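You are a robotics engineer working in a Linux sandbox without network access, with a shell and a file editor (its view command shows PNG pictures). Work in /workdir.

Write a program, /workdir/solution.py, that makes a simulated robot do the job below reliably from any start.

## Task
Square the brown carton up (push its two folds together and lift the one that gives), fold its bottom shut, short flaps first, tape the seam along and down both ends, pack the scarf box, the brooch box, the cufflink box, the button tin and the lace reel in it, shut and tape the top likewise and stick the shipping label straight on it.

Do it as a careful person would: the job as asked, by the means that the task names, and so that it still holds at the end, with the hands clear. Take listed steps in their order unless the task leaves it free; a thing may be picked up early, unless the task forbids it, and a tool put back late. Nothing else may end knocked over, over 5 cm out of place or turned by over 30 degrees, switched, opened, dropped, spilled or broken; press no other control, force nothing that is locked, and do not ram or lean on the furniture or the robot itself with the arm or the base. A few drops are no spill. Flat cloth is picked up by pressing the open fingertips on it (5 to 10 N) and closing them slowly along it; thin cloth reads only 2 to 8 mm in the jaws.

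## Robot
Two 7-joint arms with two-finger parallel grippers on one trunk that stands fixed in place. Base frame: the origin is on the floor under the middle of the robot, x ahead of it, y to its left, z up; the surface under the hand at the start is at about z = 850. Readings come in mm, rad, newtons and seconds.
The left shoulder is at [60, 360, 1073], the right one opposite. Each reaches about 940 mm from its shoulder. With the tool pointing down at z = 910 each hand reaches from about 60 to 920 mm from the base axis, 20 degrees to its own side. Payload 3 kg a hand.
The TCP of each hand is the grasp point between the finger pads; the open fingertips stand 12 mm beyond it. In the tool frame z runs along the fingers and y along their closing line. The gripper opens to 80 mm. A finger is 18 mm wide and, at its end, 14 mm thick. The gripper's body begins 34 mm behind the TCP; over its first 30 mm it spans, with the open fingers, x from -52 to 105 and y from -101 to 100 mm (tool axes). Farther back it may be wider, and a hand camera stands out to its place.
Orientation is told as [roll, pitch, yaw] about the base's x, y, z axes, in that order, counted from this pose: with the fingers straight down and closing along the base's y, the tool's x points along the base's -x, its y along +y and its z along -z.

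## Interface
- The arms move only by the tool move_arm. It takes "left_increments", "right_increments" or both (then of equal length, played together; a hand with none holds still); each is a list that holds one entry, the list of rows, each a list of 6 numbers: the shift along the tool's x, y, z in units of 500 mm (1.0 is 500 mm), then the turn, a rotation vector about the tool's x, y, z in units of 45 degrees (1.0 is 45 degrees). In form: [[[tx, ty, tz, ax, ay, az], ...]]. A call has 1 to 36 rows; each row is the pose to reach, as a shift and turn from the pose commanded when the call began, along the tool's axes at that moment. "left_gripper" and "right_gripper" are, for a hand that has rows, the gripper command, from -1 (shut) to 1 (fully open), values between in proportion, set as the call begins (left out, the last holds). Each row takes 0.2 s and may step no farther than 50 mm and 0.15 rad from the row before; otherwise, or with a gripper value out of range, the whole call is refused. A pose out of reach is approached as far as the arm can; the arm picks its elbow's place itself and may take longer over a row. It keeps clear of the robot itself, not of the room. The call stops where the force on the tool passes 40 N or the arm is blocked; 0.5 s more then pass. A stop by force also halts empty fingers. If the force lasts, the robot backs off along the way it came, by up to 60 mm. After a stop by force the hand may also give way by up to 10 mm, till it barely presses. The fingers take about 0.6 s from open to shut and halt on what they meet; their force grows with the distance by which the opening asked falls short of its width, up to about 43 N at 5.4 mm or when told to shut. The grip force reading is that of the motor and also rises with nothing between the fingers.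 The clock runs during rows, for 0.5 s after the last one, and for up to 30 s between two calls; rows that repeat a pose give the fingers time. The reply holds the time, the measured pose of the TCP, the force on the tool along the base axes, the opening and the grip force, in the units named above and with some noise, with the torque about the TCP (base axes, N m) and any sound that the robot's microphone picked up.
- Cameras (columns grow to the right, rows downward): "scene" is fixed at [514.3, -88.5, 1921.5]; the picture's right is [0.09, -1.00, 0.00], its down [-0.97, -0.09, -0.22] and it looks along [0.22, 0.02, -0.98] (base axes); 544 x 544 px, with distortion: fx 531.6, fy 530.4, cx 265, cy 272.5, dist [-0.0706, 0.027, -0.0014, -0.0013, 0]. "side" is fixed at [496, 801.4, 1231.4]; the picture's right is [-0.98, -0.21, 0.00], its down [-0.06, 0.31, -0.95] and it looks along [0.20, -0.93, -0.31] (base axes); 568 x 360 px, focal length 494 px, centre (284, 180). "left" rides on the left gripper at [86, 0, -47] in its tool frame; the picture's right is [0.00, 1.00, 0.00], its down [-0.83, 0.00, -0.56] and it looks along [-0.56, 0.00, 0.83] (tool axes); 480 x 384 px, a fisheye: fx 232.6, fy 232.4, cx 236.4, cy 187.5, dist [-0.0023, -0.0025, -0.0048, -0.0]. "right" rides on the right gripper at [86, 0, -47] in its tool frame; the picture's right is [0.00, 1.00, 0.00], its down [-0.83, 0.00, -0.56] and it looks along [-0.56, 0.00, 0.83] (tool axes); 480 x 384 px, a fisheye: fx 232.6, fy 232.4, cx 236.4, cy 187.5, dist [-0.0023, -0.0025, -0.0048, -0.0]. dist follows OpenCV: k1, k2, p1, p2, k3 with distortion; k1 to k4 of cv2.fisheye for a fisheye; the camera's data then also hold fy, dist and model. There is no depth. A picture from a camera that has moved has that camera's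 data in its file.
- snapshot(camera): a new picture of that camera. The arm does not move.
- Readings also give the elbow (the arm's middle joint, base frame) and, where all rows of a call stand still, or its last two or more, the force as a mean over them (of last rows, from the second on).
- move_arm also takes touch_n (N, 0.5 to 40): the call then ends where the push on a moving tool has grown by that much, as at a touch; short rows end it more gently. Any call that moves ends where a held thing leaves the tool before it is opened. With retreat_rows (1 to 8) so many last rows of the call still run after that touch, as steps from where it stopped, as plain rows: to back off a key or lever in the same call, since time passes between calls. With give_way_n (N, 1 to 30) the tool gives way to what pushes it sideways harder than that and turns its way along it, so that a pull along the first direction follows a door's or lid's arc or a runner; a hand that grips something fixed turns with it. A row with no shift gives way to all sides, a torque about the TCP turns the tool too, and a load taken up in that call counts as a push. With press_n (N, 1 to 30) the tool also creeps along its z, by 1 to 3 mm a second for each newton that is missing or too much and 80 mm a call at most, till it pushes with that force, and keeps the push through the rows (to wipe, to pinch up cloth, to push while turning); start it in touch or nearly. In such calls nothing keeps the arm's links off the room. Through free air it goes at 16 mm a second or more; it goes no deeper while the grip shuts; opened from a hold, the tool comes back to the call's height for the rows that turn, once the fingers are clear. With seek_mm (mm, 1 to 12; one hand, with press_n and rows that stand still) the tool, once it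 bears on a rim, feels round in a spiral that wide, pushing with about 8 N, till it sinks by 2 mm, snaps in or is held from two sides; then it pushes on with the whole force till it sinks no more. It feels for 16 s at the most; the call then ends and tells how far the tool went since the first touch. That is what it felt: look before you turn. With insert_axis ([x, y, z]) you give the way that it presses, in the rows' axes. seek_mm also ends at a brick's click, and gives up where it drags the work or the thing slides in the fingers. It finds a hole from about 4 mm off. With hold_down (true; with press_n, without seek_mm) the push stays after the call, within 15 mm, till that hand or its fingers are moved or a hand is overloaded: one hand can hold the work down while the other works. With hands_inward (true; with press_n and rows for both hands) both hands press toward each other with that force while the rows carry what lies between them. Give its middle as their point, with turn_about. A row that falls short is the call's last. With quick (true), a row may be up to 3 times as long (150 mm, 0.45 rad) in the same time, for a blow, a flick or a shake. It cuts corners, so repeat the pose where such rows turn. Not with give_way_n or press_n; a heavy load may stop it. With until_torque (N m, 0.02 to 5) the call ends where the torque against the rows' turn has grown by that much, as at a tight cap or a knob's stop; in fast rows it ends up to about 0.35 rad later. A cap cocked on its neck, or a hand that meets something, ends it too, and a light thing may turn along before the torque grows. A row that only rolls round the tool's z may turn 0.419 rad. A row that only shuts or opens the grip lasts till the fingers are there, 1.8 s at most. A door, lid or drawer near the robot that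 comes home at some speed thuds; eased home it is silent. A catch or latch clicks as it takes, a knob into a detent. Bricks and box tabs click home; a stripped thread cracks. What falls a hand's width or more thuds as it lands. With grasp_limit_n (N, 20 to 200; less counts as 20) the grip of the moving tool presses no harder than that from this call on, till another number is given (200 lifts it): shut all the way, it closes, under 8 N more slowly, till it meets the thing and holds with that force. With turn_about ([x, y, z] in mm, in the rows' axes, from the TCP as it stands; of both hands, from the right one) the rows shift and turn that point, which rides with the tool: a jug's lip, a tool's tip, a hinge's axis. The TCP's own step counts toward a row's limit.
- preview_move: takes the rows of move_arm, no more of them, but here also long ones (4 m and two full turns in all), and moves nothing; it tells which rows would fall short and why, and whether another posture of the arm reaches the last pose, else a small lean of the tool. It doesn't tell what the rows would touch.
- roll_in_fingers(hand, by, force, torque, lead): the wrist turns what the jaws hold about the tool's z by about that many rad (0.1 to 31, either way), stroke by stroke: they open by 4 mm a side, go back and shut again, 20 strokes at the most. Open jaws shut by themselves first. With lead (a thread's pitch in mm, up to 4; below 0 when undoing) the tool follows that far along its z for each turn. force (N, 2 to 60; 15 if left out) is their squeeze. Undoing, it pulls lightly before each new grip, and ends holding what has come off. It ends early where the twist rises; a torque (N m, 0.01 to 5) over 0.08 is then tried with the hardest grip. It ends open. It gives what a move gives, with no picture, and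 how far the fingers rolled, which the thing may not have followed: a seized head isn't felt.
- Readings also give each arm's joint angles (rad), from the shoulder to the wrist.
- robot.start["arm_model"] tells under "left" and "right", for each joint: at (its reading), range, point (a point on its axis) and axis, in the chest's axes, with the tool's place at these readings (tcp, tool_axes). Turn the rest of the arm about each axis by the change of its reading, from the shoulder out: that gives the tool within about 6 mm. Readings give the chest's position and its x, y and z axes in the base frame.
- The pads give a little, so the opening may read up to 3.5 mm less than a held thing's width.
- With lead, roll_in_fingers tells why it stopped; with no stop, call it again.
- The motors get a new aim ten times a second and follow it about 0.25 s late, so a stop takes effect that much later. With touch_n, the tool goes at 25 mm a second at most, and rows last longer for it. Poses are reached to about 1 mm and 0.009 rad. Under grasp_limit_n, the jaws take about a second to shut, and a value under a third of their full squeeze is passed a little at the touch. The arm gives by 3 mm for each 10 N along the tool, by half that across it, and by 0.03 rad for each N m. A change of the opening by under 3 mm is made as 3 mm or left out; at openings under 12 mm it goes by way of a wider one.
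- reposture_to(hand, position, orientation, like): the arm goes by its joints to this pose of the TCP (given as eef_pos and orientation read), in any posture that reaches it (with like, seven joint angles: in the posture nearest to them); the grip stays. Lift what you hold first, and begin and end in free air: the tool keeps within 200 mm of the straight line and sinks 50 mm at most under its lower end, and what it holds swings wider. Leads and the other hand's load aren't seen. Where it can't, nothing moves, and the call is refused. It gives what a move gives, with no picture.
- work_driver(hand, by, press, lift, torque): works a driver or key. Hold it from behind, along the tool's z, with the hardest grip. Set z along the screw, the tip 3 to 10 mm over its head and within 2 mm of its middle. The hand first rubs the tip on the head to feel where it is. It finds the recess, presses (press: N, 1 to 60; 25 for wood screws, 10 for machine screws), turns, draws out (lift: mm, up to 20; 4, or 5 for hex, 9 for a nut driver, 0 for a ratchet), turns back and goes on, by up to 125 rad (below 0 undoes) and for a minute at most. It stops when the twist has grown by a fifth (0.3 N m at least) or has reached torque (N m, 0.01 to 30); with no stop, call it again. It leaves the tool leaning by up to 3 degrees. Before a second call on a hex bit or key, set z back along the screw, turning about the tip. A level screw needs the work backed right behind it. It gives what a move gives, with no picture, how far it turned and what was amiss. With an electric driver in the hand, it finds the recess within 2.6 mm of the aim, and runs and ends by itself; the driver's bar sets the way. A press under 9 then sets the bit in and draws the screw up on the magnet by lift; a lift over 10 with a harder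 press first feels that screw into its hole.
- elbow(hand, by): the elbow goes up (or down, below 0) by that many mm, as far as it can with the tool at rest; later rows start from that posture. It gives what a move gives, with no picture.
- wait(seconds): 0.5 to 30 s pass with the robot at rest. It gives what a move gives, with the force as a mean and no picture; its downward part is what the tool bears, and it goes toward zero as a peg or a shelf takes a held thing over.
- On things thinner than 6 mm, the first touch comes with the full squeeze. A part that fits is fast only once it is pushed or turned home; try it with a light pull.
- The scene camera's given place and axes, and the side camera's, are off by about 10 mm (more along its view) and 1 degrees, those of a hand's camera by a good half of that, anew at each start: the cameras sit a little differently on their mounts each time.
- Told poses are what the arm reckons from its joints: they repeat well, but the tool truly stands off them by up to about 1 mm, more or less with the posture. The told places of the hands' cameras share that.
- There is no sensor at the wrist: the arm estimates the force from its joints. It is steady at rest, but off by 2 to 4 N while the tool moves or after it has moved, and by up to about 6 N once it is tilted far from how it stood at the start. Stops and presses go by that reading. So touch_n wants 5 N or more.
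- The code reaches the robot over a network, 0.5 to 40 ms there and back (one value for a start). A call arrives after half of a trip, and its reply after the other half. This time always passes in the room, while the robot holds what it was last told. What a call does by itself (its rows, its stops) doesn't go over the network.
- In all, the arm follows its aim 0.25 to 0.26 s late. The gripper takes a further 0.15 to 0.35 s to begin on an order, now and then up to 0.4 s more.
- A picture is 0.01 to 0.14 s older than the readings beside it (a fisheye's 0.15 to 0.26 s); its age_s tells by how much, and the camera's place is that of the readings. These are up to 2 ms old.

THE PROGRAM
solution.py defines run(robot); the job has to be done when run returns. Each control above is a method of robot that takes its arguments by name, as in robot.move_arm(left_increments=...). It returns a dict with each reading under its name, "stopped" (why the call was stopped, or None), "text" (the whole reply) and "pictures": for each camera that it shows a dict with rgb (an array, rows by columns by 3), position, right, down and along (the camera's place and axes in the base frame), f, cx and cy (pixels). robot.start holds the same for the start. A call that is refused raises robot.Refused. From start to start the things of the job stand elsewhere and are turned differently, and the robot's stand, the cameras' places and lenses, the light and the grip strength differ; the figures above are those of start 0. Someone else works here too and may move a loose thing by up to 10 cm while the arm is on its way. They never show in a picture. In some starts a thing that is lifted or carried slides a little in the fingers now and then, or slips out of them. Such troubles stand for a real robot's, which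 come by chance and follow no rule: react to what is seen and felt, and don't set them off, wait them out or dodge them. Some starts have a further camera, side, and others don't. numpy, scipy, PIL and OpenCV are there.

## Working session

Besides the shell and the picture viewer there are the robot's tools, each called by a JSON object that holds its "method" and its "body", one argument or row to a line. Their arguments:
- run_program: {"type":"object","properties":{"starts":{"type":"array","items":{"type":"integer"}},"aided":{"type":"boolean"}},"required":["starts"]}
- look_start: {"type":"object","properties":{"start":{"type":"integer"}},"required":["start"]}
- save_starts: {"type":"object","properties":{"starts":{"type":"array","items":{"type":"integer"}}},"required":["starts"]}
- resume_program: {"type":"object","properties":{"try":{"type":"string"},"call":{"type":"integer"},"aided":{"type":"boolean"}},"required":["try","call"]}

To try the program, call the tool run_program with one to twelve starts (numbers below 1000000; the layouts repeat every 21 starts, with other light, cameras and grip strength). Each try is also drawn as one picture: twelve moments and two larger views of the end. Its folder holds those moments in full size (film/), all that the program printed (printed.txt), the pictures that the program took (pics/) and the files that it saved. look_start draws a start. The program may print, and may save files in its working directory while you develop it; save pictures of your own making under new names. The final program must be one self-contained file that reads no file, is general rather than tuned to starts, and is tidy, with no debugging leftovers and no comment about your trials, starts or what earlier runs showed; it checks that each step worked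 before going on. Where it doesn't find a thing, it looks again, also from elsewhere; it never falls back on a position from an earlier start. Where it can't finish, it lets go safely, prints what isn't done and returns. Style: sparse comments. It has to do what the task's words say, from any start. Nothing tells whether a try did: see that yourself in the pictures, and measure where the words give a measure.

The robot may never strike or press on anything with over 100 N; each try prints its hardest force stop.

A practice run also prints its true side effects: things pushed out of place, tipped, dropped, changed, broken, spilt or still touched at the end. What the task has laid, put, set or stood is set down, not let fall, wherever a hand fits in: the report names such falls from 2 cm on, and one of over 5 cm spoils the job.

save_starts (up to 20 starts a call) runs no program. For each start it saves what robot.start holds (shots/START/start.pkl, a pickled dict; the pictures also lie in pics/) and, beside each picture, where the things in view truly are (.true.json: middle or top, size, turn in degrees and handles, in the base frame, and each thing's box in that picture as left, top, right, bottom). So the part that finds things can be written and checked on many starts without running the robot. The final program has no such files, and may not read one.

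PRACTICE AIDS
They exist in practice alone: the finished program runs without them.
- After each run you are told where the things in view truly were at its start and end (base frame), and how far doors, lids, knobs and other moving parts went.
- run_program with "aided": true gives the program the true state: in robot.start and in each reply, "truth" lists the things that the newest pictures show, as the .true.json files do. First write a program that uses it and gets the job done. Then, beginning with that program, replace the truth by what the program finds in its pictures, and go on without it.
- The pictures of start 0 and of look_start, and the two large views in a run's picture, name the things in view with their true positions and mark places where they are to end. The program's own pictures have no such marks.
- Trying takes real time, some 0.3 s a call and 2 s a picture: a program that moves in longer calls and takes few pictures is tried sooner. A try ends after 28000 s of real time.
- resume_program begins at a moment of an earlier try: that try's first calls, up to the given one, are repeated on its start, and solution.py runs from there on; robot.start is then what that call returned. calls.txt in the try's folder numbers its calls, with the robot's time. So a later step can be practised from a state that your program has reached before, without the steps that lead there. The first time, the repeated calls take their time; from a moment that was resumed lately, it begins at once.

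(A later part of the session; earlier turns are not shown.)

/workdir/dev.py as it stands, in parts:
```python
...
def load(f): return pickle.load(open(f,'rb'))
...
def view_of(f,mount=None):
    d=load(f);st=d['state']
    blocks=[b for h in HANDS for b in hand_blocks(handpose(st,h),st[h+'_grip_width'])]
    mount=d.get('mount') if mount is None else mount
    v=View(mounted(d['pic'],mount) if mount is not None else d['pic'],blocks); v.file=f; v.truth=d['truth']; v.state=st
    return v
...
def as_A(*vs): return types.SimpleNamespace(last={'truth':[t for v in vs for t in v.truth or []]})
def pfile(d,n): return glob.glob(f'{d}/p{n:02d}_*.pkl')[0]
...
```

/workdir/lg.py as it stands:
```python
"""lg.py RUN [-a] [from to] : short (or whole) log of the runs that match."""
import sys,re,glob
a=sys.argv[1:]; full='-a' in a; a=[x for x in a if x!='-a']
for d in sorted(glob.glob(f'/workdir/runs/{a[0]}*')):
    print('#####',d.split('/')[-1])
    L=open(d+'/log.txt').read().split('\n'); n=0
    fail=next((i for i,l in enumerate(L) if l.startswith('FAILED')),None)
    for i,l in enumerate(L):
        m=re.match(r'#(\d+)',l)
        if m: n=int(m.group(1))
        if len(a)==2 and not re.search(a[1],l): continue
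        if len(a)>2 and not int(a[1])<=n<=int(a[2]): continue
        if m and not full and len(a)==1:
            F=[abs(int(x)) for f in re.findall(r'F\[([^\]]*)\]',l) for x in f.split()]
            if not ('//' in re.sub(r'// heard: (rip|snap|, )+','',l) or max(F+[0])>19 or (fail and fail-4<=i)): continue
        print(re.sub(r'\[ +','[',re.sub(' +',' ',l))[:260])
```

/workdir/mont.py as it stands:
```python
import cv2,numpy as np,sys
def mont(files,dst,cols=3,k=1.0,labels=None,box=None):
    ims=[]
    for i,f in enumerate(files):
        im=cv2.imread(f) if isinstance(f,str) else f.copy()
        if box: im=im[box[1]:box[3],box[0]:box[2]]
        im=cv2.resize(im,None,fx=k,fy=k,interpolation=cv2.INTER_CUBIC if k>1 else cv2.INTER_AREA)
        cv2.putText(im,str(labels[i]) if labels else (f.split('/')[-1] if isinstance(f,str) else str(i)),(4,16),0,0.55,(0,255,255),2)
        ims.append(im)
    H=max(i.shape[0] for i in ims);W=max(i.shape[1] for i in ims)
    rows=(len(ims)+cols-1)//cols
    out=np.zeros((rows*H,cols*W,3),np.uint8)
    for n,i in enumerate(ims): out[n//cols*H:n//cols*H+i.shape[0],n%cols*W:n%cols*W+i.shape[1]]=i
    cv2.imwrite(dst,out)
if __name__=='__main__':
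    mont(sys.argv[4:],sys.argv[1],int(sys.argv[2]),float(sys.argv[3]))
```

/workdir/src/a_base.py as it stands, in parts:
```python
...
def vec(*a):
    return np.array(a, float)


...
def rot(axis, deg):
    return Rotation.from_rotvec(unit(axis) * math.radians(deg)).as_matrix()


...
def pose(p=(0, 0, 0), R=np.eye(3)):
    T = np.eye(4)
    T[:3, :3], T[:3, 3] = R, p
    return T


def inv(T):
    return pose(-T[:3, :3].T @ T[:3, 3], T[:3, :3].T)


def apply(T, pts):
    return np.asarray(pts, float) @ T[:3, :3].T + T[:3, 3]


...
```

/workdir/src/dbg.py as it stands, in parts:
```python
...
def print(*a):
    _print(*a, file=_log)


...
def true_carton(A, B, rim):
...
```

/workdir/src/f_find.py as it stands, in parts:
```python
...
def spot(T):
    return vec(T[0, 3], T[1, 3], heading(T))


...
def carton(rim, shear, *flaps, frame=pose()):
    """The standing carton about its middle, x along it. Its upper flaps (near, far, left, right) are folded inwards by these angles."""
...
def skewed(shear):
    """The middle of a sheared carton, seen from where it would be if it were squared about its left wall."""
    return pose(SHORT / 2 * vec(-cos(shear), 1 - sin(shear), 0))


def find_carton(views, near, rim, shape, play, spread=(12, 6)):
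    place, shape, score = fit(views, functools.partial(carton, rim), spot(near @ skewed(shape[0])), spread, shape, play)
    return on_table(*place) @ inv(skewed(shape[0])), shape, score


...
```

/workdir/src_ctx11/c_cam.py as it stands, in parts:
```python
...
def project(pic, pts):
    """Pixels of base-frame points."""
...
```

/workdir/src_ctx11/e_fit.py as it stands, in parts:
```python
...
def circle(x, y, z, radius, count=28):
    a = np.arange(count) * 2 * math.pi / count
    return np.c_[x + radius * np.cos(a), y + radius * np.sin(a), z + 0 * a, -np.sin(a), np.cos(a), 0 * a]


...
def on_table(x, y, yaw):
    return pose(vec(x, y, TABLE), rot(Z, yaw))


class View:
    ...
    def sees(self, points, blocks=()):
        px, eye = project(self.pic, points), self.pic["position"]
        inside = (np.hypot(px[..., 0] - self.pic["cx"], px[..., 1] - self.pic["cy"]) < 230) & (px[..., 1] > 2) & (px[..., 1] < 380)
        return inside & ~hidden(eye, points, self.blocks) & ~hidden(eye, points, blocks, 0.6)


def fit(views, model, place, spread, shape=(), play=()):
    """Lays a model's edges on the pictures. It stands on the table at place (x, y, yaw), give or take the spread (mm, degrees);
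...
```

```bash
cd /workdir && for d in runs/07[2-6]_start*; do grep -B0 -h "SEEN.* carton " $d/log.txt | grep -E "\[ ?[0-9]+ +90 +90 +[0-9]+ +[0-9]+\]" | sed "s|^|${d:5} |"; done | sed -E 's/ +/ /g' | cut -c1-170; cat src/e_fit.py src/c_cam.py
```

```text
072_start22 SEEN p17 carton [675. -51. -7.9] [89 90 90 93 89] score 0.45 err [-0.8 0.9 0.1] [-0. 0. 0. 3. -1.] cpu 0.2
072_start22 SEEN p20 carton [671.3 -50.1 -7.3] [89 90 90 83 82] score 0.38 err [-4. -0.8 0.6] [ 0. 0. 0. -7. -9.] cpu 0.2
072_start23 SEEN p16 carton [704.9 -39. -8. ] [88 90 90 90 89] score 0.38 err [ 1. 1.4 -0.3] [-1. 0. 0. 0. -0.] cpu 0.2
072_start23 SEEN p19 carton [708.4 -36.7 -2.9] [88 90 90 88 81] score 0.40 err [-2.3 -1.3 0.3] [-0. 0. 0. -3. -9.] cpu 0.3
072_start37 SEEN p16 carton [681.4 -39. -6.2] [87 90 90 94 88] score 0.43 err [1.6 0.2 0.7] [-1. 0. 0. 4. -2.] cpu 0.2
072_start37 SEEN p19 carton [676.9 -37.5 -6.6] [90 90 90 84 86] score 0.35 err [-2.7 0.3 0.6] [ 1. 0. 0. -6. -4.] cpu 0.3
073_start23 SEEN p16 carton [703.5 -39.4 -7.2] [88 90 90 94 89] score 0.41 err [2.1 0.7 0.1] [-1. 0. 0. 4. -1.] cpu 0.2
073_start24 SEEN p16 carton [679.6 -77.8 -8.3] [88 90 90 93 89] score 0.40 err [1.9 0.7 0.1] [-1. 0. 0. 3. -1.] cpu 0.2
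073_start24 SEEN p19 carton [675.4 -77.3 -7.8] [90 90 90 81 82] score 0.34 err [-3.4 -1.9 0.1] [ 0. 0. 0. -9. -9.] cpu 0.3
073_start24 SEEN p28 carton [674.1 -77.4 -11. ] [90 90 90 89 89] score 0.43 err [-0.2 0.3 -0.6] [-0. nan 0. 1. 1.] cpu 0.2
073_start24 SEEN p31 carton [672.3 -80.3 -10.1] [91 90 90 85 86] score 0.36 err [-2.7 -2.8 -0.1] [-0. 0. 0. -6. -5.] cpu 0.3
073_start24 SEEN p33 carton [664.8 -79.3 -10.3] [90 90 90 82 80] score 0.39 err [-2.1 -2.4 0.4] [ -1. 0. 0. -8. -10.] cpu 0.2
073_start27 SEEN p16 carton [680.5 -71.2 -4.9] [88 90 90 93 93] score 0.40 err [0.4 0.4 0.3] [-1. 0. 0. 4. 4.] cpu 0.2
073_start27 SEEN p19 carton [675.3 -72.1 -4.9] [91 90 90 81 86] score 0.35 err [-4. -1.7 0.5] [ 1. 0. 0. -10. -4.] cpu 0.2
073_start27 SEEN p31 carton [674.5 -75.1 -9.4] [90 90 90 88 87] score 0.40 err [-2. -1.3 0.3] [-0. 0. nan 0. -0.] cpu 0.2
073_start27 SEEN p34 carton [672.7 -77. -9. ] [90 90 90 84 86] score 0.34 err [-3.7 -2.8 0.9] [-0. 0. 0. -6. -4.] cpu 0.3
073_start27 SEEN p36 carton [661.7 -77. -10.6] [90 90 90 84 81] score 0.40 err [-3.1 -3.3 0.4] [-0. 0. 0. -7. -9.] cpu 0.2
073_start37 SEEN p16 carton [679.7 -39.3 -6.5] [88 90 90 94 88] score 0.44 err [ 1.3 -0.9 0.7] [-1. 0. 0. 4. -2.] cpu 0.2
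073_start37 SEEN p19 carton [676. -35.9 -6.5] [89 90 90 85 82] score 0.40 err [-2.9 -0.1 0.5] [ 0. 0. 0. -6. -9.] cpu 0.3
073_start37 SEEN p31 carton [668.6 -40.6 -10.2] [91 90 90 89 92] score 0.45 err [-2. -1. -0.] [ 0. 0. nan 0. 4.] cpu 0.2
073_start37 SEEN p34 carton [669.8 -42. -9.3] [91 90 90 84 86] score 0.38 err [-1.9 -2.3 0.7] [-0. 0. 0. -6. -4.] cpu 0.3
073_start37 SEEN p36 carton [668.8 -41.5 -9.7] [90 90 90 84 83] score 0.43 err [-2.2 -2.2 0.2] [-1. 0. 0. -6. -7.] cpu 0.3
074_start22 SEEN p17 carton [676.5 -51.8 -7.3] [88 90 90 90 90] score 0.47 err [0.5 1.4 0.5] [-0. 0. 0. 0. 0.] cpu 0.2
074_start22 SEEN p19 carton [677.1 -48.5 -7.1] [89 90 90 90 90] score 0.38 err [0.4 2. 0.3] [-0. 0. 0. -0. -0.] cpu 0.2
074_start22 SEEN p41 carton [666.4 -52.6 -9.5] [90 90 90 90 90] score 0.52 err [0.2 1.4 0.2] [-1. 0. nan 1. 1.] cpu 0.1
074_start22 SEEN p43 carton [667.1 -52.5 -9.3] [91 90 90 90 90] score 0.36 err [-0.4 1.9 0.1] [-0. 0. 0. -0. -0.] cpu 0.1
074_start23 SEEN p36 carton [696.6 -39.8 -7.3] [86 90 90 94 90] score 0.42 err [3.8 0.8 0.6] [-2. 0. 0. 4. 0.] cpu 0.2
074_start23 SEEN p38 carton [696.4 -37.7 -7.3] [88 90 90 90 90] score 0.33 err [ 2.2 1.1 -0. ] [-0. 0. 0. -0. -0.] cpu 0.2
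074_start28 SEEN p17 carton [673.6 -36.5 -7.8] [89 90 90 90 86] score 0.43 err [-1.6 1.6 -0.1] [ 0. 0. 0. 1. -3.] cpu 0.2
074_start28 SEEN p19 carton [674.8 -35.2 -7.6] [89 90 90 90 90] score 0.35 err [-0.4 1.2 -0.2] [ 0. 0. 0. -0. -0.] cpu 0.2
074_start28 SEEN p47 carton [669.9 -38.9 -10.4] [90 90 90 91 87] score 0.55 err [ 1.1 1. -0.1] [-1. 0. nan 1. -3.] cpu 0.1
074_start28 SEEN p49 carton [671.1 -38.2 -9.1] [91 90 90 90 90] score 0.36 err [-0.2 0.6 0.1] [-0. 0. 0. -0. -0.] cpu 0.1
074_start29 SEEN p16 carton [673.4 -39.4 -7.5] [88 90 90 92 85] score 0.44 err [ 0.4 -1.2 0.2] [-2. 0. 0. 2. -4.] cpu 0.2
074_start29 SEEN p18 carton [672.1 -35.5 -7.7] [89 90 90 90 90] score 0.35 err [-0.1 0.4 -0.2] [-0. 0. 0. -0. -0.] cpu 0.2
074_start29 SEEN p40 carton [671.2 -40. -10.6] [90 90 90 90 88] score 0.50 err [-0.2 -0.2 -0.3] [-1. 0. nan 0. -2.] cpu 0.1
074_start29 SEEN p42 carton [670.8 -39.9 -10.4] [90 90 90 90 90] score 0.35 err [-0.1 -0. -0.5] [-0. 0. 0. -0. -0.] cpu 0.1
075_start30 SEEN p17 carton [658.8 -35.5 -5.1] [94 90 90 87 83] score 0.38 err [-18.4 -1.7 1.2] [ 6. 0. 0. -2. -6.] cpu 0.1
075_start30 SEEN p19 carton [676.8 -33.9 -5.7] [87 90 90 90 90] score 0.37 err [ 0.4 -0. -0. ] [-1. 0. 0. -0. -0.] cpu 0.2
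075_start30 SEEN p44 carton [670.8 -36.2 -8.7] [90 90 90 89 85] score 0.49 err [ 0.3 0.8 -0.1] [-1. 0. nan 1. -2.] cpu 0.1
075_start30 SEEN p46 carton [671.5 -37. -8.1] [91 90 90 90 90] score 0.35 err [ 0.4 -0.2 0.1] [-0. 0. 0. -0. -0.] cpu 0.2
075_start30 SEEN p49 carton [670.8 -36.9 -8.3] [91 90 90 90 90] score 0.35 err [-0.2 0.1 -0. ] [ 0. 0. 0. -0. -0.] cpu 0.1
075_start32 SEEN p17 carton [669.7 -35.4 -7.2] [89 90 90 90 86] score 0.45 err [-0. 0.6 -0. ] [-0. 0. 0. 0. -4.] cpu 0.2
075_start32 SEEN p19 carton [670.4 -33.6 -7.2] [89 90 90 90 90] score 0.34 err [ 1.3 1.3 -0.3] [-0. 0. 0. -0. -0.] cpu 0.2
075_start32 SEEN p42 carton [671.5 -40.8 -9.6] [90 90 90 89 90] score 0.50 err [ 1.5 -0.5 0.4] [-0. 0. nan 0. 1.] cpu 0.1
075_start32 SEEN p44 carton [672.3 -39.2 -9.8] [91 90 90 90 90] score 0.33 err [ 0.5 1. -0.1] [-0. 0. 0. -0. -0.] cpu 0.1
075_start32 SEEN p47 carton [672. -40. -10.] [91 90 90 90 90] score 0.34 err [ 0.7 0.4 -0.2] [-0. 0. 0. -0. -0.] cpu 0.1
075_start33 SEEN p17 carton [691.4 -35.6 -6.3] [88 90 90 89 89] score 0.40 err [0.1 1.1 0.2] [-1. 0. 0. 1. 0.] cpu 0.2
075_start33 SEEN p19 carton [693.9 -34.7 -5.9] [89 90 90 90 90] score 0.32 err [0.5 1. 0.1] [-0. 0. 0. -0. -0.] cpu 0.2
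075_start33 SEEN p44 carton [690.5 -39.3 -9.6] [90 90 90 89 89] score 0.49 err [ 1.2 -0.2 0.5] [-0. 0. nan 0. 0.] cpu 0.1
075_start33 SEEN p46 carton [691.4 -38.6 -9.6] [91 90 90 90 90] score 0.34 err [ 0.4 0.4 -0. ] [ 0. 0. 0. -0. -0.] cpu 0.1
075_start33 SEEN p49 carton [691.1 -39.5 -9.6] [91 90 90 90 90] score 0.33 err [0.3 0.3 0.2] [-0. 0. 0. -0. -0.] cpu 0.1
075_start34 SEEN p17 carton [671.1 -34.6 -8.1] [89 90 90 88 84] score 0.50 err [-0.1 1.7 0.6] [-0. 0. 0. -0. -4.] cpu 0.1
075_start34 SEEN p19 carton [679.7 -30.8 -1.6] [88 90 90 90 90] score 0.40 err [ 1.4 0.4 -0.1] [-1. 0. 0. -0. -0.] cpu 0.2
075_start34 SEEN p44 carton [670.6 -36.9 -10. ] [90 90 90 89 86] score 0.54 err [2.3 1.6 0.5] [-1. 0. nan 1. -3.] cpu 0.1
075_start34 SEEN p46 carton [675.1 -36.4 -7.3] [90 90 90 90 90] score 0.39 err [0.3 0.5 0.4] [-1. 0. 0. -0. -0.] cpu 0.1
075_start34 SEEN p49 carton [675.7 -37.3 -7.5] [90 90 90 90 90] score 0.37 err [0.9 0. 0.4] [-0. 0. 0. -0. -0.] cpu 0.2
075_start35 SEEN p17 carton [672.5 -36.4 -7.6] [88 90 90 89 85] score 0.47 err [0.5 1.9 0.2] [-1. 0. 0. 0. -4.] cpu 0.2
075_start35 SEEN p19 carton [673.1 -35.6 -7.4] [89 90 90 90 90] score 0.34 err [0.2 1.5 0.3] [-0. 0. 0. -0. -0.] cpu 0.2
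076_start36 SEEN p18 carton [670.9 -36.7 -7.2] [88 90 90 89 86] score 0.46 err [2.5 0.9 0.5] [-1. 0. 0. -1. -4.] cpu 0.2
076_start36 SEEN p20 carton [668.6 -33.3 -7.2] [89 90 90 90 90] score 0.34 err [0.5 2.1 0.2] [-0. 0. 0. -0. -0.] cpu 0.2
076_start36 SEEN p40 carton [670.7 -38.5 -9.8] [89 90 90 91 88] score 0.56 err [1.8 1.7 0.3] [-1. 0. nan 1. -2.] cpu 0.2
076_start36 SEEN p42 carton [667.3 -41.9 -7.7] [90 90 90 90 90] score 0.39 err [1. 1.7 0.3] [-0. 0. 0. -0. -0.] cpu 0.2
076_start36 SEEN p45 carton [666.5 -42.8 -8.1] [91 90 90 90 90] score 0.39 err [0.7 1.1 0.1] [-0. 0. 0. -0. -0.] cpu 0.2
076_start38 SEEN p17 carton [675.4 -38.7 -6.4] [88 90 90 90 90] score 0.44 err [ 1.3 -1.3 0.1] [-2. 0. 0. 0. -0.] cpu 0.2
076_start39 SEEN p19 carton [671.6 -36. -6.8] [88 90 90 89 85] score 0.51 err [-0.9 1.2 0.4] [-1. 0. 0. -1. -5.] cpu 0.2
076_start39 SEEN p21 carton [671.1 -35.3 -6.6] [88 90 90 90 90] score 0.39 err [1.3 0.7 0.7] [-0. 0. 0. -0. -0.] cpu 0.2
076_start39 SEEN p41 carton [669.6 -38.6 -9.8] [90 90 90 90 90] score 0.52 err [-0. 0. 0.5] [-0. 0. nan 0. 0.] cpu 0.2
076_start39 SEEN p43 carton [669.5 -37.4 -10.3] [91 90 90 90 90] score 0.35 err [ 0. 0.9 -0.1] [ 0. 0. 0. -0. -0.] cpu 0.2
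076_start39 SEEN p46 carton [668.3 -37.7 -10.5] [91 90 90 90 90] score 0.34 err [ 0.1 1.2 -0.1] [ 0. 0. 0. -0. -0.] cpu 0.2
076_start40 SEEN p17 carton [676.5 -36.7 -7.4] [89 90 90 90 86] score 0.44 err [0.7 1.4 0.2] [-1. 0. 0. 1. -2.] cpu 0.2
076_start40 SEEN p19 carton [676.4 -35.7 -7.2] [90 90 90 90 90] score 0.35 err [0. 0.9 0.1] [ 0. 0. 0. -0. -0.] cpu 0.2
076_start40 SEEN p49 carton [674.2 -40.5 -9.4] [90 90 90 90 90] score 0.51 err [1.4 0.1 0.9] [-1. 0. nan 0. 0.] cpu 0.2
076_start40 SEEN p51 carton [674.7 -40. -9.6] [90 90 90 90 90] score 0.37 err [1.3 0.2 0.4] [-0. 0. 0. -0. -0.] cpu 0.2
076_start40 SEEN p54 carton [674.7 -40.5 -9.4] [90 90 90 90 90] score 0.37 err [ 1.3 -0.3 0.6] [-0. 0. 0. -0. -0.] cpu 0.2
076_start41 SEEN p18 carton [676. -35.4 -7.2] [88 90 90 90 86] score 0.46 err [2.5 2.2 0. ] [-2. 0. 0. 1. -3.] cpu 0.2
076_start42 SEEN p17 carton [672. -60.5 -8.9] [89 90 90 90 86] score 0.46 err [-1.6 0.7 -0.2] [ 0. 0. 0. 2. -2.] cpu 0.2
076_start42 SEEN p19 carton [680.6 -56.8 -3.4] [88 90 90 90 90] score 0.36 err [ 0.6 -1.9 0.1] [-1. 0. 0. -0. -0.] cpu 0.2
076_start42 SEEN p41 carton [671.6 -63.4 -9.9] [90 90 90 89 89] score 0.47 err [-0.8 -1.4 0.2] [-0. 0. nan 1. 1.] cpu 0.2
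076_start42 SEEN p43 carton [672. -63. -8.9] [92 90 90 90 90] score 0.35 err [-4.2 -1.9 -0.1] [ 2. 0. 0. -0. -0.] cpu 0.2
076_start52 SEEN p17 carton [671.4 -36.2 -8.1] [89 90 90 89 85] score 0.43 err [-0.7 0.6 -0.1] [-1. 0. 0. 0. -3.] cpu 0.2
076_start56 SEEN p17 carton [668.8 -39.9 -8. ] [89 90 90 90 90] score 0.49 err [-1.6 -3.1 0.3] [-0. 0. 0. 1. 0.] cpu 0.2
076_start56 SEEN p19 carton [671.1 -37.5 -7.8] [89 90 90 90 90] score 0.36 err [-0.2 -1.4 0.4] [-0. 0. 0. -0. -0.] cpu 0.2
076_start56 SEEN p39 carton [669.8 -40.8 -10.9] [90 90 90 91 92] score 0.49 err [-2.1 -0.9 -0.4] [ 0. 0. nan 1. 2.] cpu 0.2


BINS = 12


def block(T, xs, ys, zs):
    """A box given by its extents in the frame T, as its own frame and half sizes."""
    span = np.array([xs, ys, zs], float)
    return T @ pose(span.mean(1)), np.abs(span[:, 1] - span[:, 0]) / 2


def hand_blocks(T, width):
    half = width / 2
    return [block(T, (-23, 23), (-104, 104), (-100, -31)), block(T, (-55, -20), (-19, 19), (-85, -40)),
            block(T, (-46, 46), (-46, 46), (-300, -100)),
            block(T, (-12, 12), (half - 2, half + 28), (-34, 15)), block(T, (-12, 12), (2 - half, -half - 28), (-34, 15))]


def hand_points(poses, width):
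    parts = [((-20, 20), (-100, 100), (-100, -34)), ((-52, -30), (-17, 17), (-82, -42)), ((76, 110), (-17, 17), (-80, -45)),
             ((-38, 38), (-38, 38), (-230, -105)), ((-9, 9), (-width / 2 - 16, -width / 2), (-34, 12)), ((-9, 9), (width / 2, width / 2 + 16), (-34, 12))]
    cloud = np.vstack([np.stack(np.meshgrid(*[np.linspace(a, b, round((b - a) / 16) + 2) for a, b in part]), -1).reshape(-1, 3) for part in parts])
    return np.vstack([apply(T, cloud) for T in poses])


def clearance(points, blocks):
    """How near the points come to the boxes; below zero inside."""
    gaps = [np.abs(apply(inv(F), points)) - half for F, half in blocks]
    return min(((np.linalg.norm(np.maximum(g, 0), axis=1) + np.minimum(g.max(1), 0)).min() for g in gaps), default=math.inf)


def hidden(eye, points, blocks, slack=0.0):
    """Which points a box stands in front of."""
    out = np.zeros(points.shape[:-1], bool)
    for T, half in blocks:
        start, way = apply(inv(T), eye), (points - eye) @ T[:3, :3] + 1e-9
        a, b = (-half + slack - start) / way, (half - slack - start) / way
        enter, leave = np.minimum(a, b).max(-1), np.maximum(a, b).min(-1)
        out |= (enter < leave) & (leave > 0) & (enter < 1)
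    return out


def outline(corners, closed=True, step=9.0):
    """Points along a chain of corners, each with the direction of its edge."""
    corners = np.asarray(corners, float)
    parts = []
    for a, b in zip(corners, np.roll(corners, -1, 0) if closed else corners[1:]):
        n = max(1, round(np.linalg.norm(b - a) / step))
        parts.append(np.c_[a + np.outer((np.arange(n) + 0.5) / n, b - a), np.tile(unit(b - a), (n, 1))])
    return np.vstack(parts)


def rectangle(xs, ys, z, step=9.0):
    return outline([(xs[0], ys[0], z), (xs[1], ys[0], z), (xs[1], ys[1], z), (xs[0], ys[1], z)], step=step)


def circle(x, y, z, radius, count=28):
    a = np.arange(count) * 2 * math.pi / count
    return np.c_[x + radius * np.cos(a), y + radius * np.sin(a), z + 0 * a, -np.sin(a), np.cos(a), 0 * a]


def carried(T, edges):
    return np.c_[apply(T, edges[:, :3]), edges[:, 3:] @ T[:3, :3].T]


def on_table(x, y, yaw):
    return pose(vec(x, y, TABLE), rot(Z, yaw))


class View:
    """A picture with how well an edge of each direction fits each of its pixels."""

    def __init__(self, pic, blocks):
        self.pic, self.blocks, self.maps = pic, blocks, {}
        image = cv2.GaussianBlur(np.log(pic["rgb"].astype(np.float32) + 12), (0, 0), 0.8)
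        gx, gy = (cv2.Scharr(image, -1, *d) / 32 for d in ((1, 0), (0, 1)))
        xx, xy, yy = ((a * b).sum(2) for a, b in ((gx, gx), (gx, gy), (gy, gy)))
        local = cv2.GaussianBlur(cv2.dilate(np.sqrt(xx + yy), np.ones((5, 5))), (0, 0), 1.5)
        rows, columns = np.indices(xx.shape)
        lens = np.hypot(columns - pic["cx"], rows - pic["cy"]) < 232
        self.sharp = []
        for k in range(BINS):
            c, s = cos(180 * k / BINS), sin(180 * k / BINS)
            along, across = xx * c * c + 2 * xy * c * s + yy * s * s, xx * s * s - 2 * xy * c * s + yy * c * c
            self.sharp.append(lens * np.maximum(np.sqrt(np.abs(across)) - 1.5 * np.sqrt(np.abs(along)), 0) / (local + 0.035))

    def scores(self, points, directions, blur):
        if blur not in self.maps:
            wide = np.ones((2 * blur + 1,) * 2)
            self.maps[blur] = np.vstack([cv2.GaussianBlur(cv2.dilate(m, wide), (0, 0), 0.6 * blur) if blur else m for m in self.sharp])
        height = len(self.sharp[0])
        px = project(self.pic, points)
        d = project(self.pic, points + directions) - px
        k = np.round(np.arctan2(d[..., 1], d[..., 0]) * BINS / math.pi) % BINS
        rows = np.where((px[..., 1] > 1) & (px[..., 1] < height - 2), px[..., 1] + k * height, -9)
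        return cv2.remap(self.maps[blur], px[..., 0].astype(np.float32), rows.astype(np.float32), cv2.INTER_LINEAR)

    def sees(self, points, blocks=()):
        px, eye = project(self.pic, points), self.pic["position"]
        inside = (np.hypot(px[..., 0] - self.pic["cx"], px[..., 1] - self.pic["cy"]) < 230) & (px[..., 1] > 2) & (px[..., 1] < 380)
        return inside & ~hidden(eye, points, self.blocks) & ~hidden(eye, points, blocks, 0.6)


def fit(views, model, place, spread, shape=(), play=()):
    """Lays a model's edges on the pictures. It stands on the table at place (x, y, yaw), give or take the spread (mm, degrees);
    the angles of its shape may differ by their play. Returns place, shape and how well the edges fit, from 0 to 1."""
    place, shape, reach = np.array(place, float), np.array(shape, float), vec(*np.broadcast_to(spread[0], 2), spread[1])
    low, high = shape - play, shape + play
    size = np.linalg.norm(model(*shape)[0][:, :2], axis=1).max()
    scale = np.mean([np.linalg.norm(v.pic["position"] - vec(*place[:2], TABLE + 60)) / v.pic["f"] for v in views])

    def seen(angles):
        T, (edges, blocks) = on_table(*place), model(*angles)
        return [np.flatnonzero(v.sees(apply(T, edges[:, :3]), [(T @ F, half) for F, half in blocks])) for v in views]

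    def rate(places, angles, shown, blur):
        edges, total = model(*angles)[0], np.zeros(len(places))
        c, s = np.cos(np.radians(places[:, 2:])), np.sin(np.radians(places[:, 2:]))
        for view, use in zip(views, shown):
            if len(use):
                x, y, z, dx, dy, dz = edges[use].T
                points = np.stack([places[:, :1] + c * x - s * y, places[:, 1:2] + s * x + c * y, TABLE + z + 0 * c], -1)
                total += view.scores(points, np.stack([c * dx - s * dy, s * dx + c * dy, dz + 0 * c], -1), blur).sum(1)
        return total

    def variants(i, by, count):
        return [np.where(np.arange(len(shape)) == i, a, shape) for a in np.unique(np.clip(shape[i] + by * np.arange(-count, count + 1), low[i], high[i]))]

    first = step = max(4.0, min(9.0, reach[0] / 6))
    while step > 0.3:
        blur, shown, steps = round(0.55 * step / scale - 0.2), seen(shape), vec(step, step, math.degrees(step / size))
        axes = [p + d * np.arange(-round(r / d), round(r / d) + 1) for p, r, d in zip(place, reach, steps)]
        places = np.stack(np.meshgrid(*axes), -1).reshape(-1, 3)
        shapes = variants(0, 0.6 * step, math.ceil(play[0] / 0.6 / step) if step == first else 2) if len(shape) else [shape]
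        thin = 1 + len(shapes) * len(places) * sum(map(len, shown)) // 8000000
        parts = np.array_split(places, len(places) // 3000 + 1)
        rates = np.array([np.concatenate([rate(part, a, [use[::thin] for use in shown], blur) for part in parts]) for a in shapes])
        i, j = np.unravel_index(rates.argmax(), rates.shape)
        shape, place = shapes[i], places[j]
        shown = seen(shape)
        for i in range(1, len(shape)):
            options = variants(i, 0.8 * step, math.ceil(play[i] / 0.8 / step) if step > 1.4 else 4)
            shape = max(options, key=lambda a: rate(place[None], a, shown, blur)[0])
        reach, step = (1.5 if step == first else 1) * steps * (reach > 0), step / 2
    shown = seen(shape)
    return place, shape, rate(place[None], shape, shown, 0)[0] / max(sum(map(len, shown)), len(model(*shape)[0]) / 5)


def camera_axes(pic):
    return Rotation.from_matrix(np.column_stack([pic["right"], pic["down"], pic["along"]])).as_matrix()


def project(pic, pts):
    """Pixels of base-frame points."""
    c = (np.asarray(pts, float) - pic["position"]) @ camera_axes(pic)
    x, y, z = c[..., 0], c[..., 1], c[..., 2]
    k = pic.get("dist", np.zeros(5))
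    if pic.get("model") == "fisheye":
        r = np.hypot(x, y) + 1e-9
        t = np.minimum(np.arctan2(r, z), 1.45)
        s = t * (1 + k[0] * t**2 + k[1] * t**4 + k[2] * t**6 + k[3] * t**8) / r
        u, v = x * s, y * s
    else:
        z = np.maximum(z, 1)
        x, y = np.clip(x / z, -1.2, 1.2), np.clip(y / z, -1.2, 1.2)
        r = x * x + y * y
        s = 1 + k[0] * r + k[1] * r**2 + k[4] * r**3
        u = x * s + 2 * k[2] * x * y + k[3] * (r + 2 * x * x)
        v = y * s + k[2] * (r + 2 * y * y) + 2 * k[3] * x * y
    return np.stack([pic["cx"] + pic["f"] * u, pic["cy"] + pic.get("fy", pic["f"]) * v], -1)


def rays(pic, px):
    """Unit base-frame directions through pixels."""
    px = np.asarray(px, float)
    K = np.array([[pic["f"], 0, pic["cx"]], [0, pic.get("fy", pic["f"]), pic["cy"]], [0, 0, 1]])
    k = np.asarray(pic.get("dist", np.zeros(5)), float)
    undo = cv2.fisheye.undistortPoints if pic.get("model") == "fisheye" else cv2.undistortPoints
    n = undo(px.reshape(-1, 1, 2), K, k).reshape(-1, 2)
    d = np.column_stack([n, np.ones(len(n))]) @ camera_axes(pic).T
    return (d / np.linalg.norm(d, axis=1, keepdims=True)).reshape(*px.shape[:-1], 3)


def on_level(pic, px, z):
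    d = rays(pic, px)
    return pic["position"] + d * ((z - pic["position"][2]) / d[..., 2:])


def sample(pic, pts, image=None):
    px = project(pic, pts).astype(np.float32)
    return cv2.remap(pic["rgb"] if image is None else image, px[..., 0], px[..., 1], cv2.INTER_LINEAR)


def plan_view(pic, T, xs, ys, image=None):
    """The picture laid onto the plane z = 0 of the frame T; rows follow ys, columns xs."""
    gx, gy = np.meshgrid(xs, ys)
    return sample(pic, apply(T, np.stack([gx, gy, 0 * gx], -1)), image)


def viewing(target, distance, heading, dip):
    """The hand whose camera looks at the target from that distance."""
    level = vec(cos(heading), sin(heading), 0)
    z = level * cos(dip + 34) - Z * sin(dip + 34)
    R = aim(z, -level * sin(dip + 34) - Z * cos(dip + 34))
    return pose(target - distance * (level * cos(dip) - Z * sin(dip)) - R @ CAMERA, R)
```

```bash
cd /workdir && sed -n 80,140p dev.py; cat > t41.py <<'E'
exec(open("dev.py").read())
f="runs/075_start30/p17_right.pkl"
v=view_of(f); n,B,rim,shape=load("runs/075_start30/p17.fit")
seen=load("runs/075_start30/p16.fit")[1]
print(spot(seen),spot(B),shape)
ims=[]
for place,sh,sc in (fit([v],functools.partial(carton,rim),spot(seen@skewed(90)),sp,(90,90,90,80,80),(4,0,0,15,15)) for sp in ((12,6),(20,8),(6,6))):
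    print(place,sh,sc)
    im=cv2.resize(v.pic['rgb'][:,:,::-1],None,fx=1.5,fy=1.5)
    e,b=carton(rim,*sh);T=on_table(*place);P=apply(T,e[:,:3]);ok=v.sees(P,[(T@F,h) for F,h in b])
    for p in project(v.pic,P[ok]): cv2.circle(im,tuple(int(x*1.5) for x in p),1,(0,255,0),-1)
    ims.append(im)
cv2.imwrite("v/a.png",np.hstack(ims[:2]))
E
python3 t41.py
```

```text
def survey_views(d):
    M=load('/workdir/mounts.pkl')
    return {h:[view_of(f,M[d,h]) for f in sorted(glob.glob(f'{d}/p*_{h}.pkl'))[:5]] for h in HANDS}
def drawn(v,T,edges,blocks=(),k=2,colour=(0,255,0),im=None):
    if im is None: im=cv2.resize(v.pic['rgb'][:,:,::-1],None,fx=k,fy=k,interpolation=cv2.INTER_CUBIC)
    P=apply(T,edges[:,:3]);ok=v.sees(P,[(T@F,h) for F,h in blocks])
    for p in project(v.pic,P[ok]): cv2.circle(im,tuple(int(round((c+.5)*k*16-8)) for c in p),16,colour,-1,cv2.LINE_AA,4)
    return im
def tframe(t,dyaw=0): return on_table(*t['centre'][:2],t['yaw']+dyaw)
def truths(vs,n=None):
    T={} if n is None else true(n)
    for v in vs:
        for t in v.truth or []: T[t['name']]=t
    return T

_dbg=open('/workdir/src/dbg.py').read()
for _name in ('truth','true_front','true_box','true_carton','flat'):
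    _a=_dbg.index('def %s('%_name); exec(_dbg[_a:_dbg.index('\n\n\n',_a)])
def as_A(*vs): return types.SimpleNamespace(last={'truth':[t for v in vs for t in v.truth or []]})
def pfile(d,n): return glob.glob(f'{d}/p{n:02d}_*.pkl')[0]
def replies(run):
    return {r['n']:r for r in map(json.loads,open(glob.glob(f'/workdir/runs/{run}*')[0]+'/replies.txt'))}
[672.04 -40.29 -11.18] [658.81 -35.51  -5.07] [94.  90.  90.  86.8 82.8]
[664.04 -35.79  -5.07] [94.  90.  90.  86.8 82.8] 0.38213617661420035
[664.04 -35.79  -5.07] [94.  90.  90.  86.8 82.8] 0.38213617661420035
[664.04 -35.79  -5.07] [94.  90.  90.  86.8 82.8] 0.38213617661420035
```

View /workdir/v/a.png

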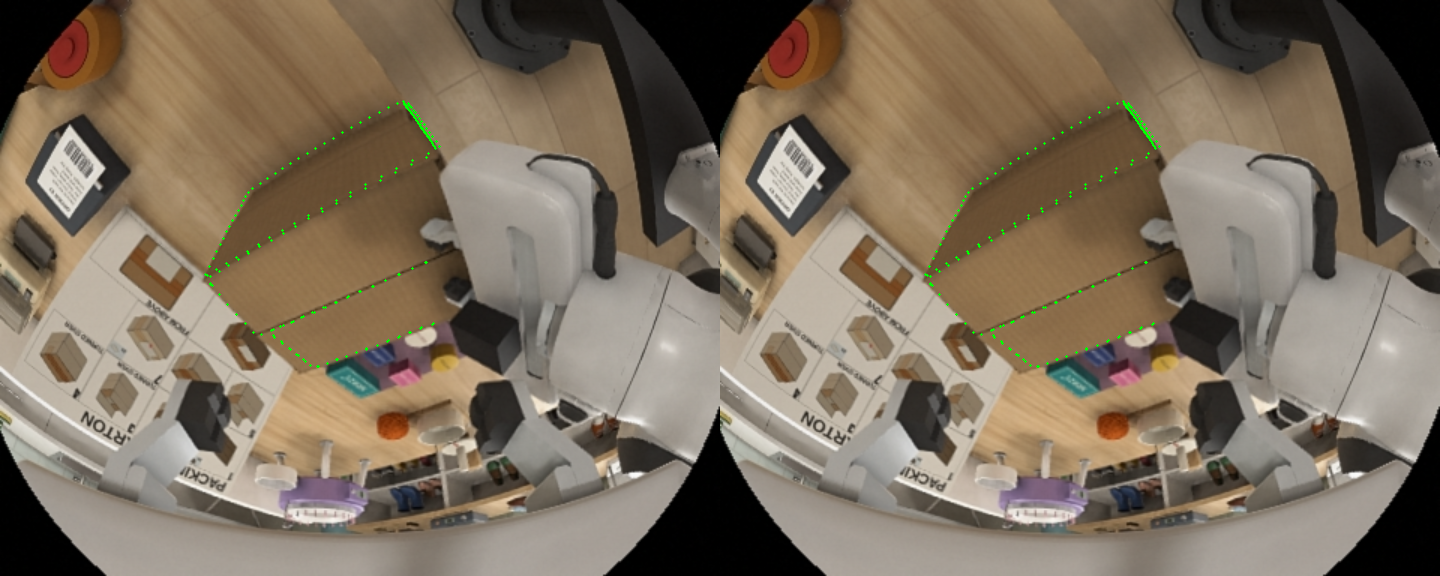

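```bash
cd /workdir && cp -r src src_ctx12
cat > t42.py <<'E'
exec(open("dev.py").read())
import multiprocessing as mp
def cases():
    out=[]
    for d in sorted(glob.glob("runs/0[7-9]*_start*")):
        if int(d[5:8])<74: continue
        L=open(d+"/log.txt").read().split("\n")
        for i,l in enumerate(L):
            m=re.match(r"SEEN p(\d+) carton .*?\] \[([^\]]*)\]",l)
            if m and "watch" in L[i-1] and " err " in l:
                a=[int(x) for x in m[2].split()]
                kind="short" if a[4]<20 else "long" if "take_gun" in "".join(L[i+1:i+4]) else "shut"
                out.append((d,int(m[1]),kind))
    return out
ARG={"short":((88,50,50,-2,-33),(10,35,35,6,15)),"long":((90,90,90,80,80),(4,0,0,15,15)),"shut":((90,)*5,(4,0,0,0,0))}
def one(c):
    d,n,kind=c
    v=view_of(pfile(d,n));_,B,rim,shape=load(f"{d}/p{n:02d}.fit")
    t=true_carton(as_A(v),B,rim)
    rng=np.random.default_rng(n);res=[]
    for k in range(4):
        near=t[0]@pose(vec(*rng.uniform(-9,9,2),0),rot(Z,rng.uniform(-6,6)))
        T,s,sc=find_carton([v],near,rim,*ARG[kind],(12,6))
        res.append((*spot(inv(t[0]@skewed(t[1][0]))@T@skewed(s[0])),s[0]-t[1][0],sc))
    return c,np.array(res)
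if __name__=="__main__":
    cv2.setNumThreads(1)
    with mp.Pool() as p: R=p.map(one,cases())
    for kind in ARG:
        E=np.vstack([r for c,r in R if c[2]==kind]);print(kind,len(E),"mean",E.mean(0),"rms",np.sqrt((E**2).mean(0))[:4],"max",np.abs(E).max(0)[:4],"min score",E[:,4].min().round(2))
    for c,r in R:
        if np.abs(r[:,:2]).max()>3.5: print(c);print(r)
E
nproc; time python3 t42.py
```

```text
2
short 120 mean [ 0.25 -0.2   0.12 -0.22  0.44] rms [0.66 0.96 0.25 0.32] max [1.96 2.56 0.62 0.7 ] min score 0.38
long 116 mean [-0.55  0.58  0.14 -0.79  0.48] rms [1.51 1.34 0.35 1.32] max [8.78 3.49 1.15 5.6 ] min score 0.36
shut 128 mean [ 0.03  0.51  0.1  -0.24  0.36] rms [0.72 1.12 0.26 0.52] max [1.97 2.3  0.72 1.7 ] min score 0.32
('runs/074_start23', 36, 'long')
[[-3.43  0.19  0.51  1.4   0.36]
 [-8.78 -0.02  0.55  5.6   0.38]
 [ 0.8   2.42 -1.15 -0.8   0.42]
 [ 1.25  0.19  0.59 -2.1   0.42]]
('runs/075_start30', 17, 'long')
[[-0.02  1.   -0.15 -1.8   0.43]
 [ 0.11  0.42  0.31 -2.4   0.45]
 [-4.06  0.44  0.52  0.7   0.4 ]
 [-0.22  1.28 -0.22 -1.8   0.43]]
('runs/075_start30', 44, 'long')
[[ 3.57  0.41  0.13 -4.8   0.47]
 [ 3.38  0.38  0.08 -4.8   0.47]
 [-1.56  0.45  0.03 -0.9   0.49]
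 [-1.36  0.74 -0.01 -0.8   0.49]]
('runs/076_start36', 18, 'long')
[[ 0.63  1.07  0.53 -1.4   0.46]
 [ 0.56  1.33  0.35 -1.3   0.45]
 [ 3.64  1.38  0.34 -2.6   0.43]
 [ 0.15  1.48  0.1  -1.    0.45]]
('runs/076_start41', 18, 'long')
[[ 0.47  1.06  0.53 -2.1   0.47]
 [ 0.36  1.26  0.35 -1.8   0.47]
 [-4.11  1.93 -0.09  1.6   0.41]
 [ 0.56  1.48  0.52 -2.    0.46]]
real	1m4.389s
user	1m56.837s
sys	0m4.213s
```

```bash
cd /workdir && sed -i 's/"long":((90,90,90,80,80),(4,0,0,15,15))/"long":((89,90,90,90,87),(3,0,0,20,20))/; s/def cases():/def cases(only=sys.argv[1:]):/; s/                out.append((d,int(m\[1\]),kind))/                if not only or kind in only: out.append((d,int(m[1]),kind))/; s/    for kind in ARG:/    for kind in sys.argv[1:] or ARG:/; s/for k in range(4)/for k in range(8)/' t42.py && time python3 t42.py long
```

```text
long 232 mean [-0.38  0.69  0.13 -0.92  0.48] rms [0.93 1.41 0.36 1.1 ] max [2.88 3.56 1.19 2.7 ] min score 0.37
('runs/076_start56', 17, 'long')
[[-1.71 -3.09  0.28 -0.4   0.49]
 [-2.09 -2.89  0.09 -0.1   0.49]
 [-1.91 -3.56  0.75 -0.7   0.49]
 [-1.72 -3.29  0.2  -0.4   0.49]
 [-1.73 -2.28  0.02 -0.4   0.49]
 [-2.03 -3.31  0.27 -0.1   0.49]
 [-2.09 -3.04  0.37 -0.4   0.49]
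 [-2.01 -2.87  0.05 -0.1   0.49]]
real	0m30.178s
user	0m51.854s
sys	0m0.639s
```

```bash
cd /workdir && cat ed.py mk.py build.sh; python3 lg.py 076_start56 -a 345 400 | cut -c1-330 | tail -14; python3 lg.py 076_start42 "take_label|FAILED|label" | cut -c1-260; python3 lg.py 076_start52 -a 128 140 | cut -c1-260
```

```text
def sub(f,a,b,n=1):
    s=open('/workdir/src/'+f).read(); assert s.count(a)>=1,(f,a); open('/workdir/src/'+f,'w').write(s.replace(a,b) if n==0 else s.replace(a,b,n))
def between(f,a,b,new):
    s=open('/workdir/src/'+f).read(); i=s.index(a); j=s.index(b,i) if b else len(s); open('/workdir/src/'+f,'w').write(s[:i]+new+s[j:])
"""mk.py RUN STEP LAST [exp files]: builds a solution that goes on at that step of the run, and tells the call."""
import sys,re,subprocess,glob
run,first,last=sys.argv[1],int(sys.argv[2]),int(sys.argv[3])
d=glob.glob(f'/workdir/runs/{run}*')[0]
open('/tmp/state.py','w').write(f"\nFIRST, LAST, STATE = {first}, {last}, {open(f'{d}/state{first}.bin','rb').read()!r}\n")
subprocess.run(['/workdir/build.sh','/tmp/state.py']+sys.argv[4:])
m=re.search(rf'=== ({first} \w+|end) t=([\d.]+)',open(d+'/log.txt').read())
calls=[l.split() for l in open(d+'/calls.txt') if l[0].isdigit()]
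print(d.split('/')[-1],'t',m.group(2),[c for c in calls if abs(float(c[1])-float(m.group(2)))<0.11])
#!/bin/bash
cd /workdir; cat src/[a-z]_*.py src/dbg.py src/z_model.txt "$@" > solution.py; python3 -m py_compile solution.py
##### 076_start56
##### 076_start42
SEEN p10 label [891.7 -419.6 1.8] err [-3.3 -0.5 -0.2] score 0.63 cpu 0.6
=== 8 label t=780.5
#375 782s take_label:1270 |r [614 -148 1159] F[0 2 0] w79.6 :: W89 at [678 -62 902] 171
#376 785s take_label:1270 reposture_to |r [713 -415 1157] F[2 1 -2] w79.6 q[-1.2 0.1 0.9 2.2 -1. -0.2 -0.8] :: W89 at [678 -62 902] 171
#377 787s take_label:1273 |r [773 -413 1058] F[2 2 -1] w79.6 :: W89 at [678 -62 902] 171
SEEN p45 label [895.3 -420.3 2.1] err [0.3 -1.3 0.1] score 0.75 cpu 0.1
#379 789s take_label:1274 |r [817 -413 949] F[3 1 -1] w43.7 :: W89 at [678 -62 902] 171
#380 791s take_label:1275 |r [847 -412 938] F[1 2 -3] w43.7 :: W89 at [678 -62 902] 171
#381 792s take_label:1275 |r [846 -412 945] F[5 0 10] w1.2 g45 // stopped in row 1 (right hand): the force on the tool passed its limit at 40 N (the readings are from after the stop); the commande :: W89 at [678 -62 902] 171
FAILED ['main:1650', 'label:1438', 'take_label:1275', 'grip:179', 'go:176', 'move:171', 'play:152'] stopped in row 1 (right hand): the force on the tool passed its limit at 40 N (the readings are from after the stop); the commanded pose is now the measured one
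##### 076_start52
#128 262s take_gun:985 |l [588 -24 1045] F[3 3 8] w46.1 |r [617 -396 893] F[0 1 -1] w44.7 :: W89 b[90 90 88 89] t[-0 - - -] at [671 -37 976] -8
#129 263s grip_handle:960 |l [588 -24 1045] F[3 3 7] w46.1 |r [617 -395 879] F[0 1 4] w44.7 :: W89 b[90 90 88 89] t[-0 - - -] at [671 -37 976] -8
#130 265s grip_handle:960 |l [588 -24 1045] F[3 3 7] w46.1 |r [617 -395 879] F[-1 1 2] w21.8 g34 :: W89 b[90 90 88 89] t[-0 - - -] at [671 -37 976] -8
#131 266s take_gun:988 |l [588 -24 1045] F[3 3 7] w46.1 |r [618 -395 909] F[3 0 -1] w21.6 :: W89 b[90 90 88 89] t[-0 - - -] at [671 -37 976] -8
#132 268s tape_seam:1044 |l [589 -24 1048] F[2 3 7] w46.1 |r [597 -395 975] F[1 0 0] w0.0 // stopped in row 4 (right hand): the held thing left the tool; the commanded pose is now the measured one :: W89 b[89 89 85 86] t[-0 - - -] at [671 -37 976] -8
FAILED ['main:1650', 'tape_bottom:1413', 'tape:1580', 'tape:1405', 'tape_seam:1044', 'go:176', 'move:171'] it slipped out of the fingers
[-0.6 0.9 1.6 2.1 -1.7 1.1 1.4] [0. -0. -0.1 2.5 0.1 0.3 -0.1]
#136 270s let_go:1464 |l [589 -24 1048] F[2 3 7] w46.1 |r [597 -455 1035] F[0 1 -1] w0.0 :: W89 b[89 89 85 85] t[-0 - - -] at [671 -37 976] -8
#137 272s put_gun:996 |l [589 -24 1048] F[2 2 7] w46.1 |r [619 -395 919] F[2 2 1] w0.0 :: W89 b[89 89 85 85] t[-0 - - -] at [671 -37 976] -8
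#138 273s put_gun:997 |l [589 -25 1050] F[3 2 7] w46.2 |r [619 -395 914] F[1 1 -1] w0.0 // stopped in row 4 (right hand): the force on the tool changed by as much as was asked; the commanded pose now lies on the row's lin :: W89 b[89 89 82 83] t[-0 - - -] at [
#139 275s put_gun:998 |l [589 -25 1050] F[3 2 8] w46.2 |r [618 -395 914] F[0 2 -1] w44.7 :: W89 b[89 89 82 83] t[-0 - - -] at [672 -37 976] -8
#140 277s put_gun:1000 |l [589 -25 1050] F[3 2 7] w46.1 |r [621 -395 916] F[2 -2 21] w44.5 :: W89 b[89 89 82 82] t[-0 - - -] at [672 -37 977] -8
```

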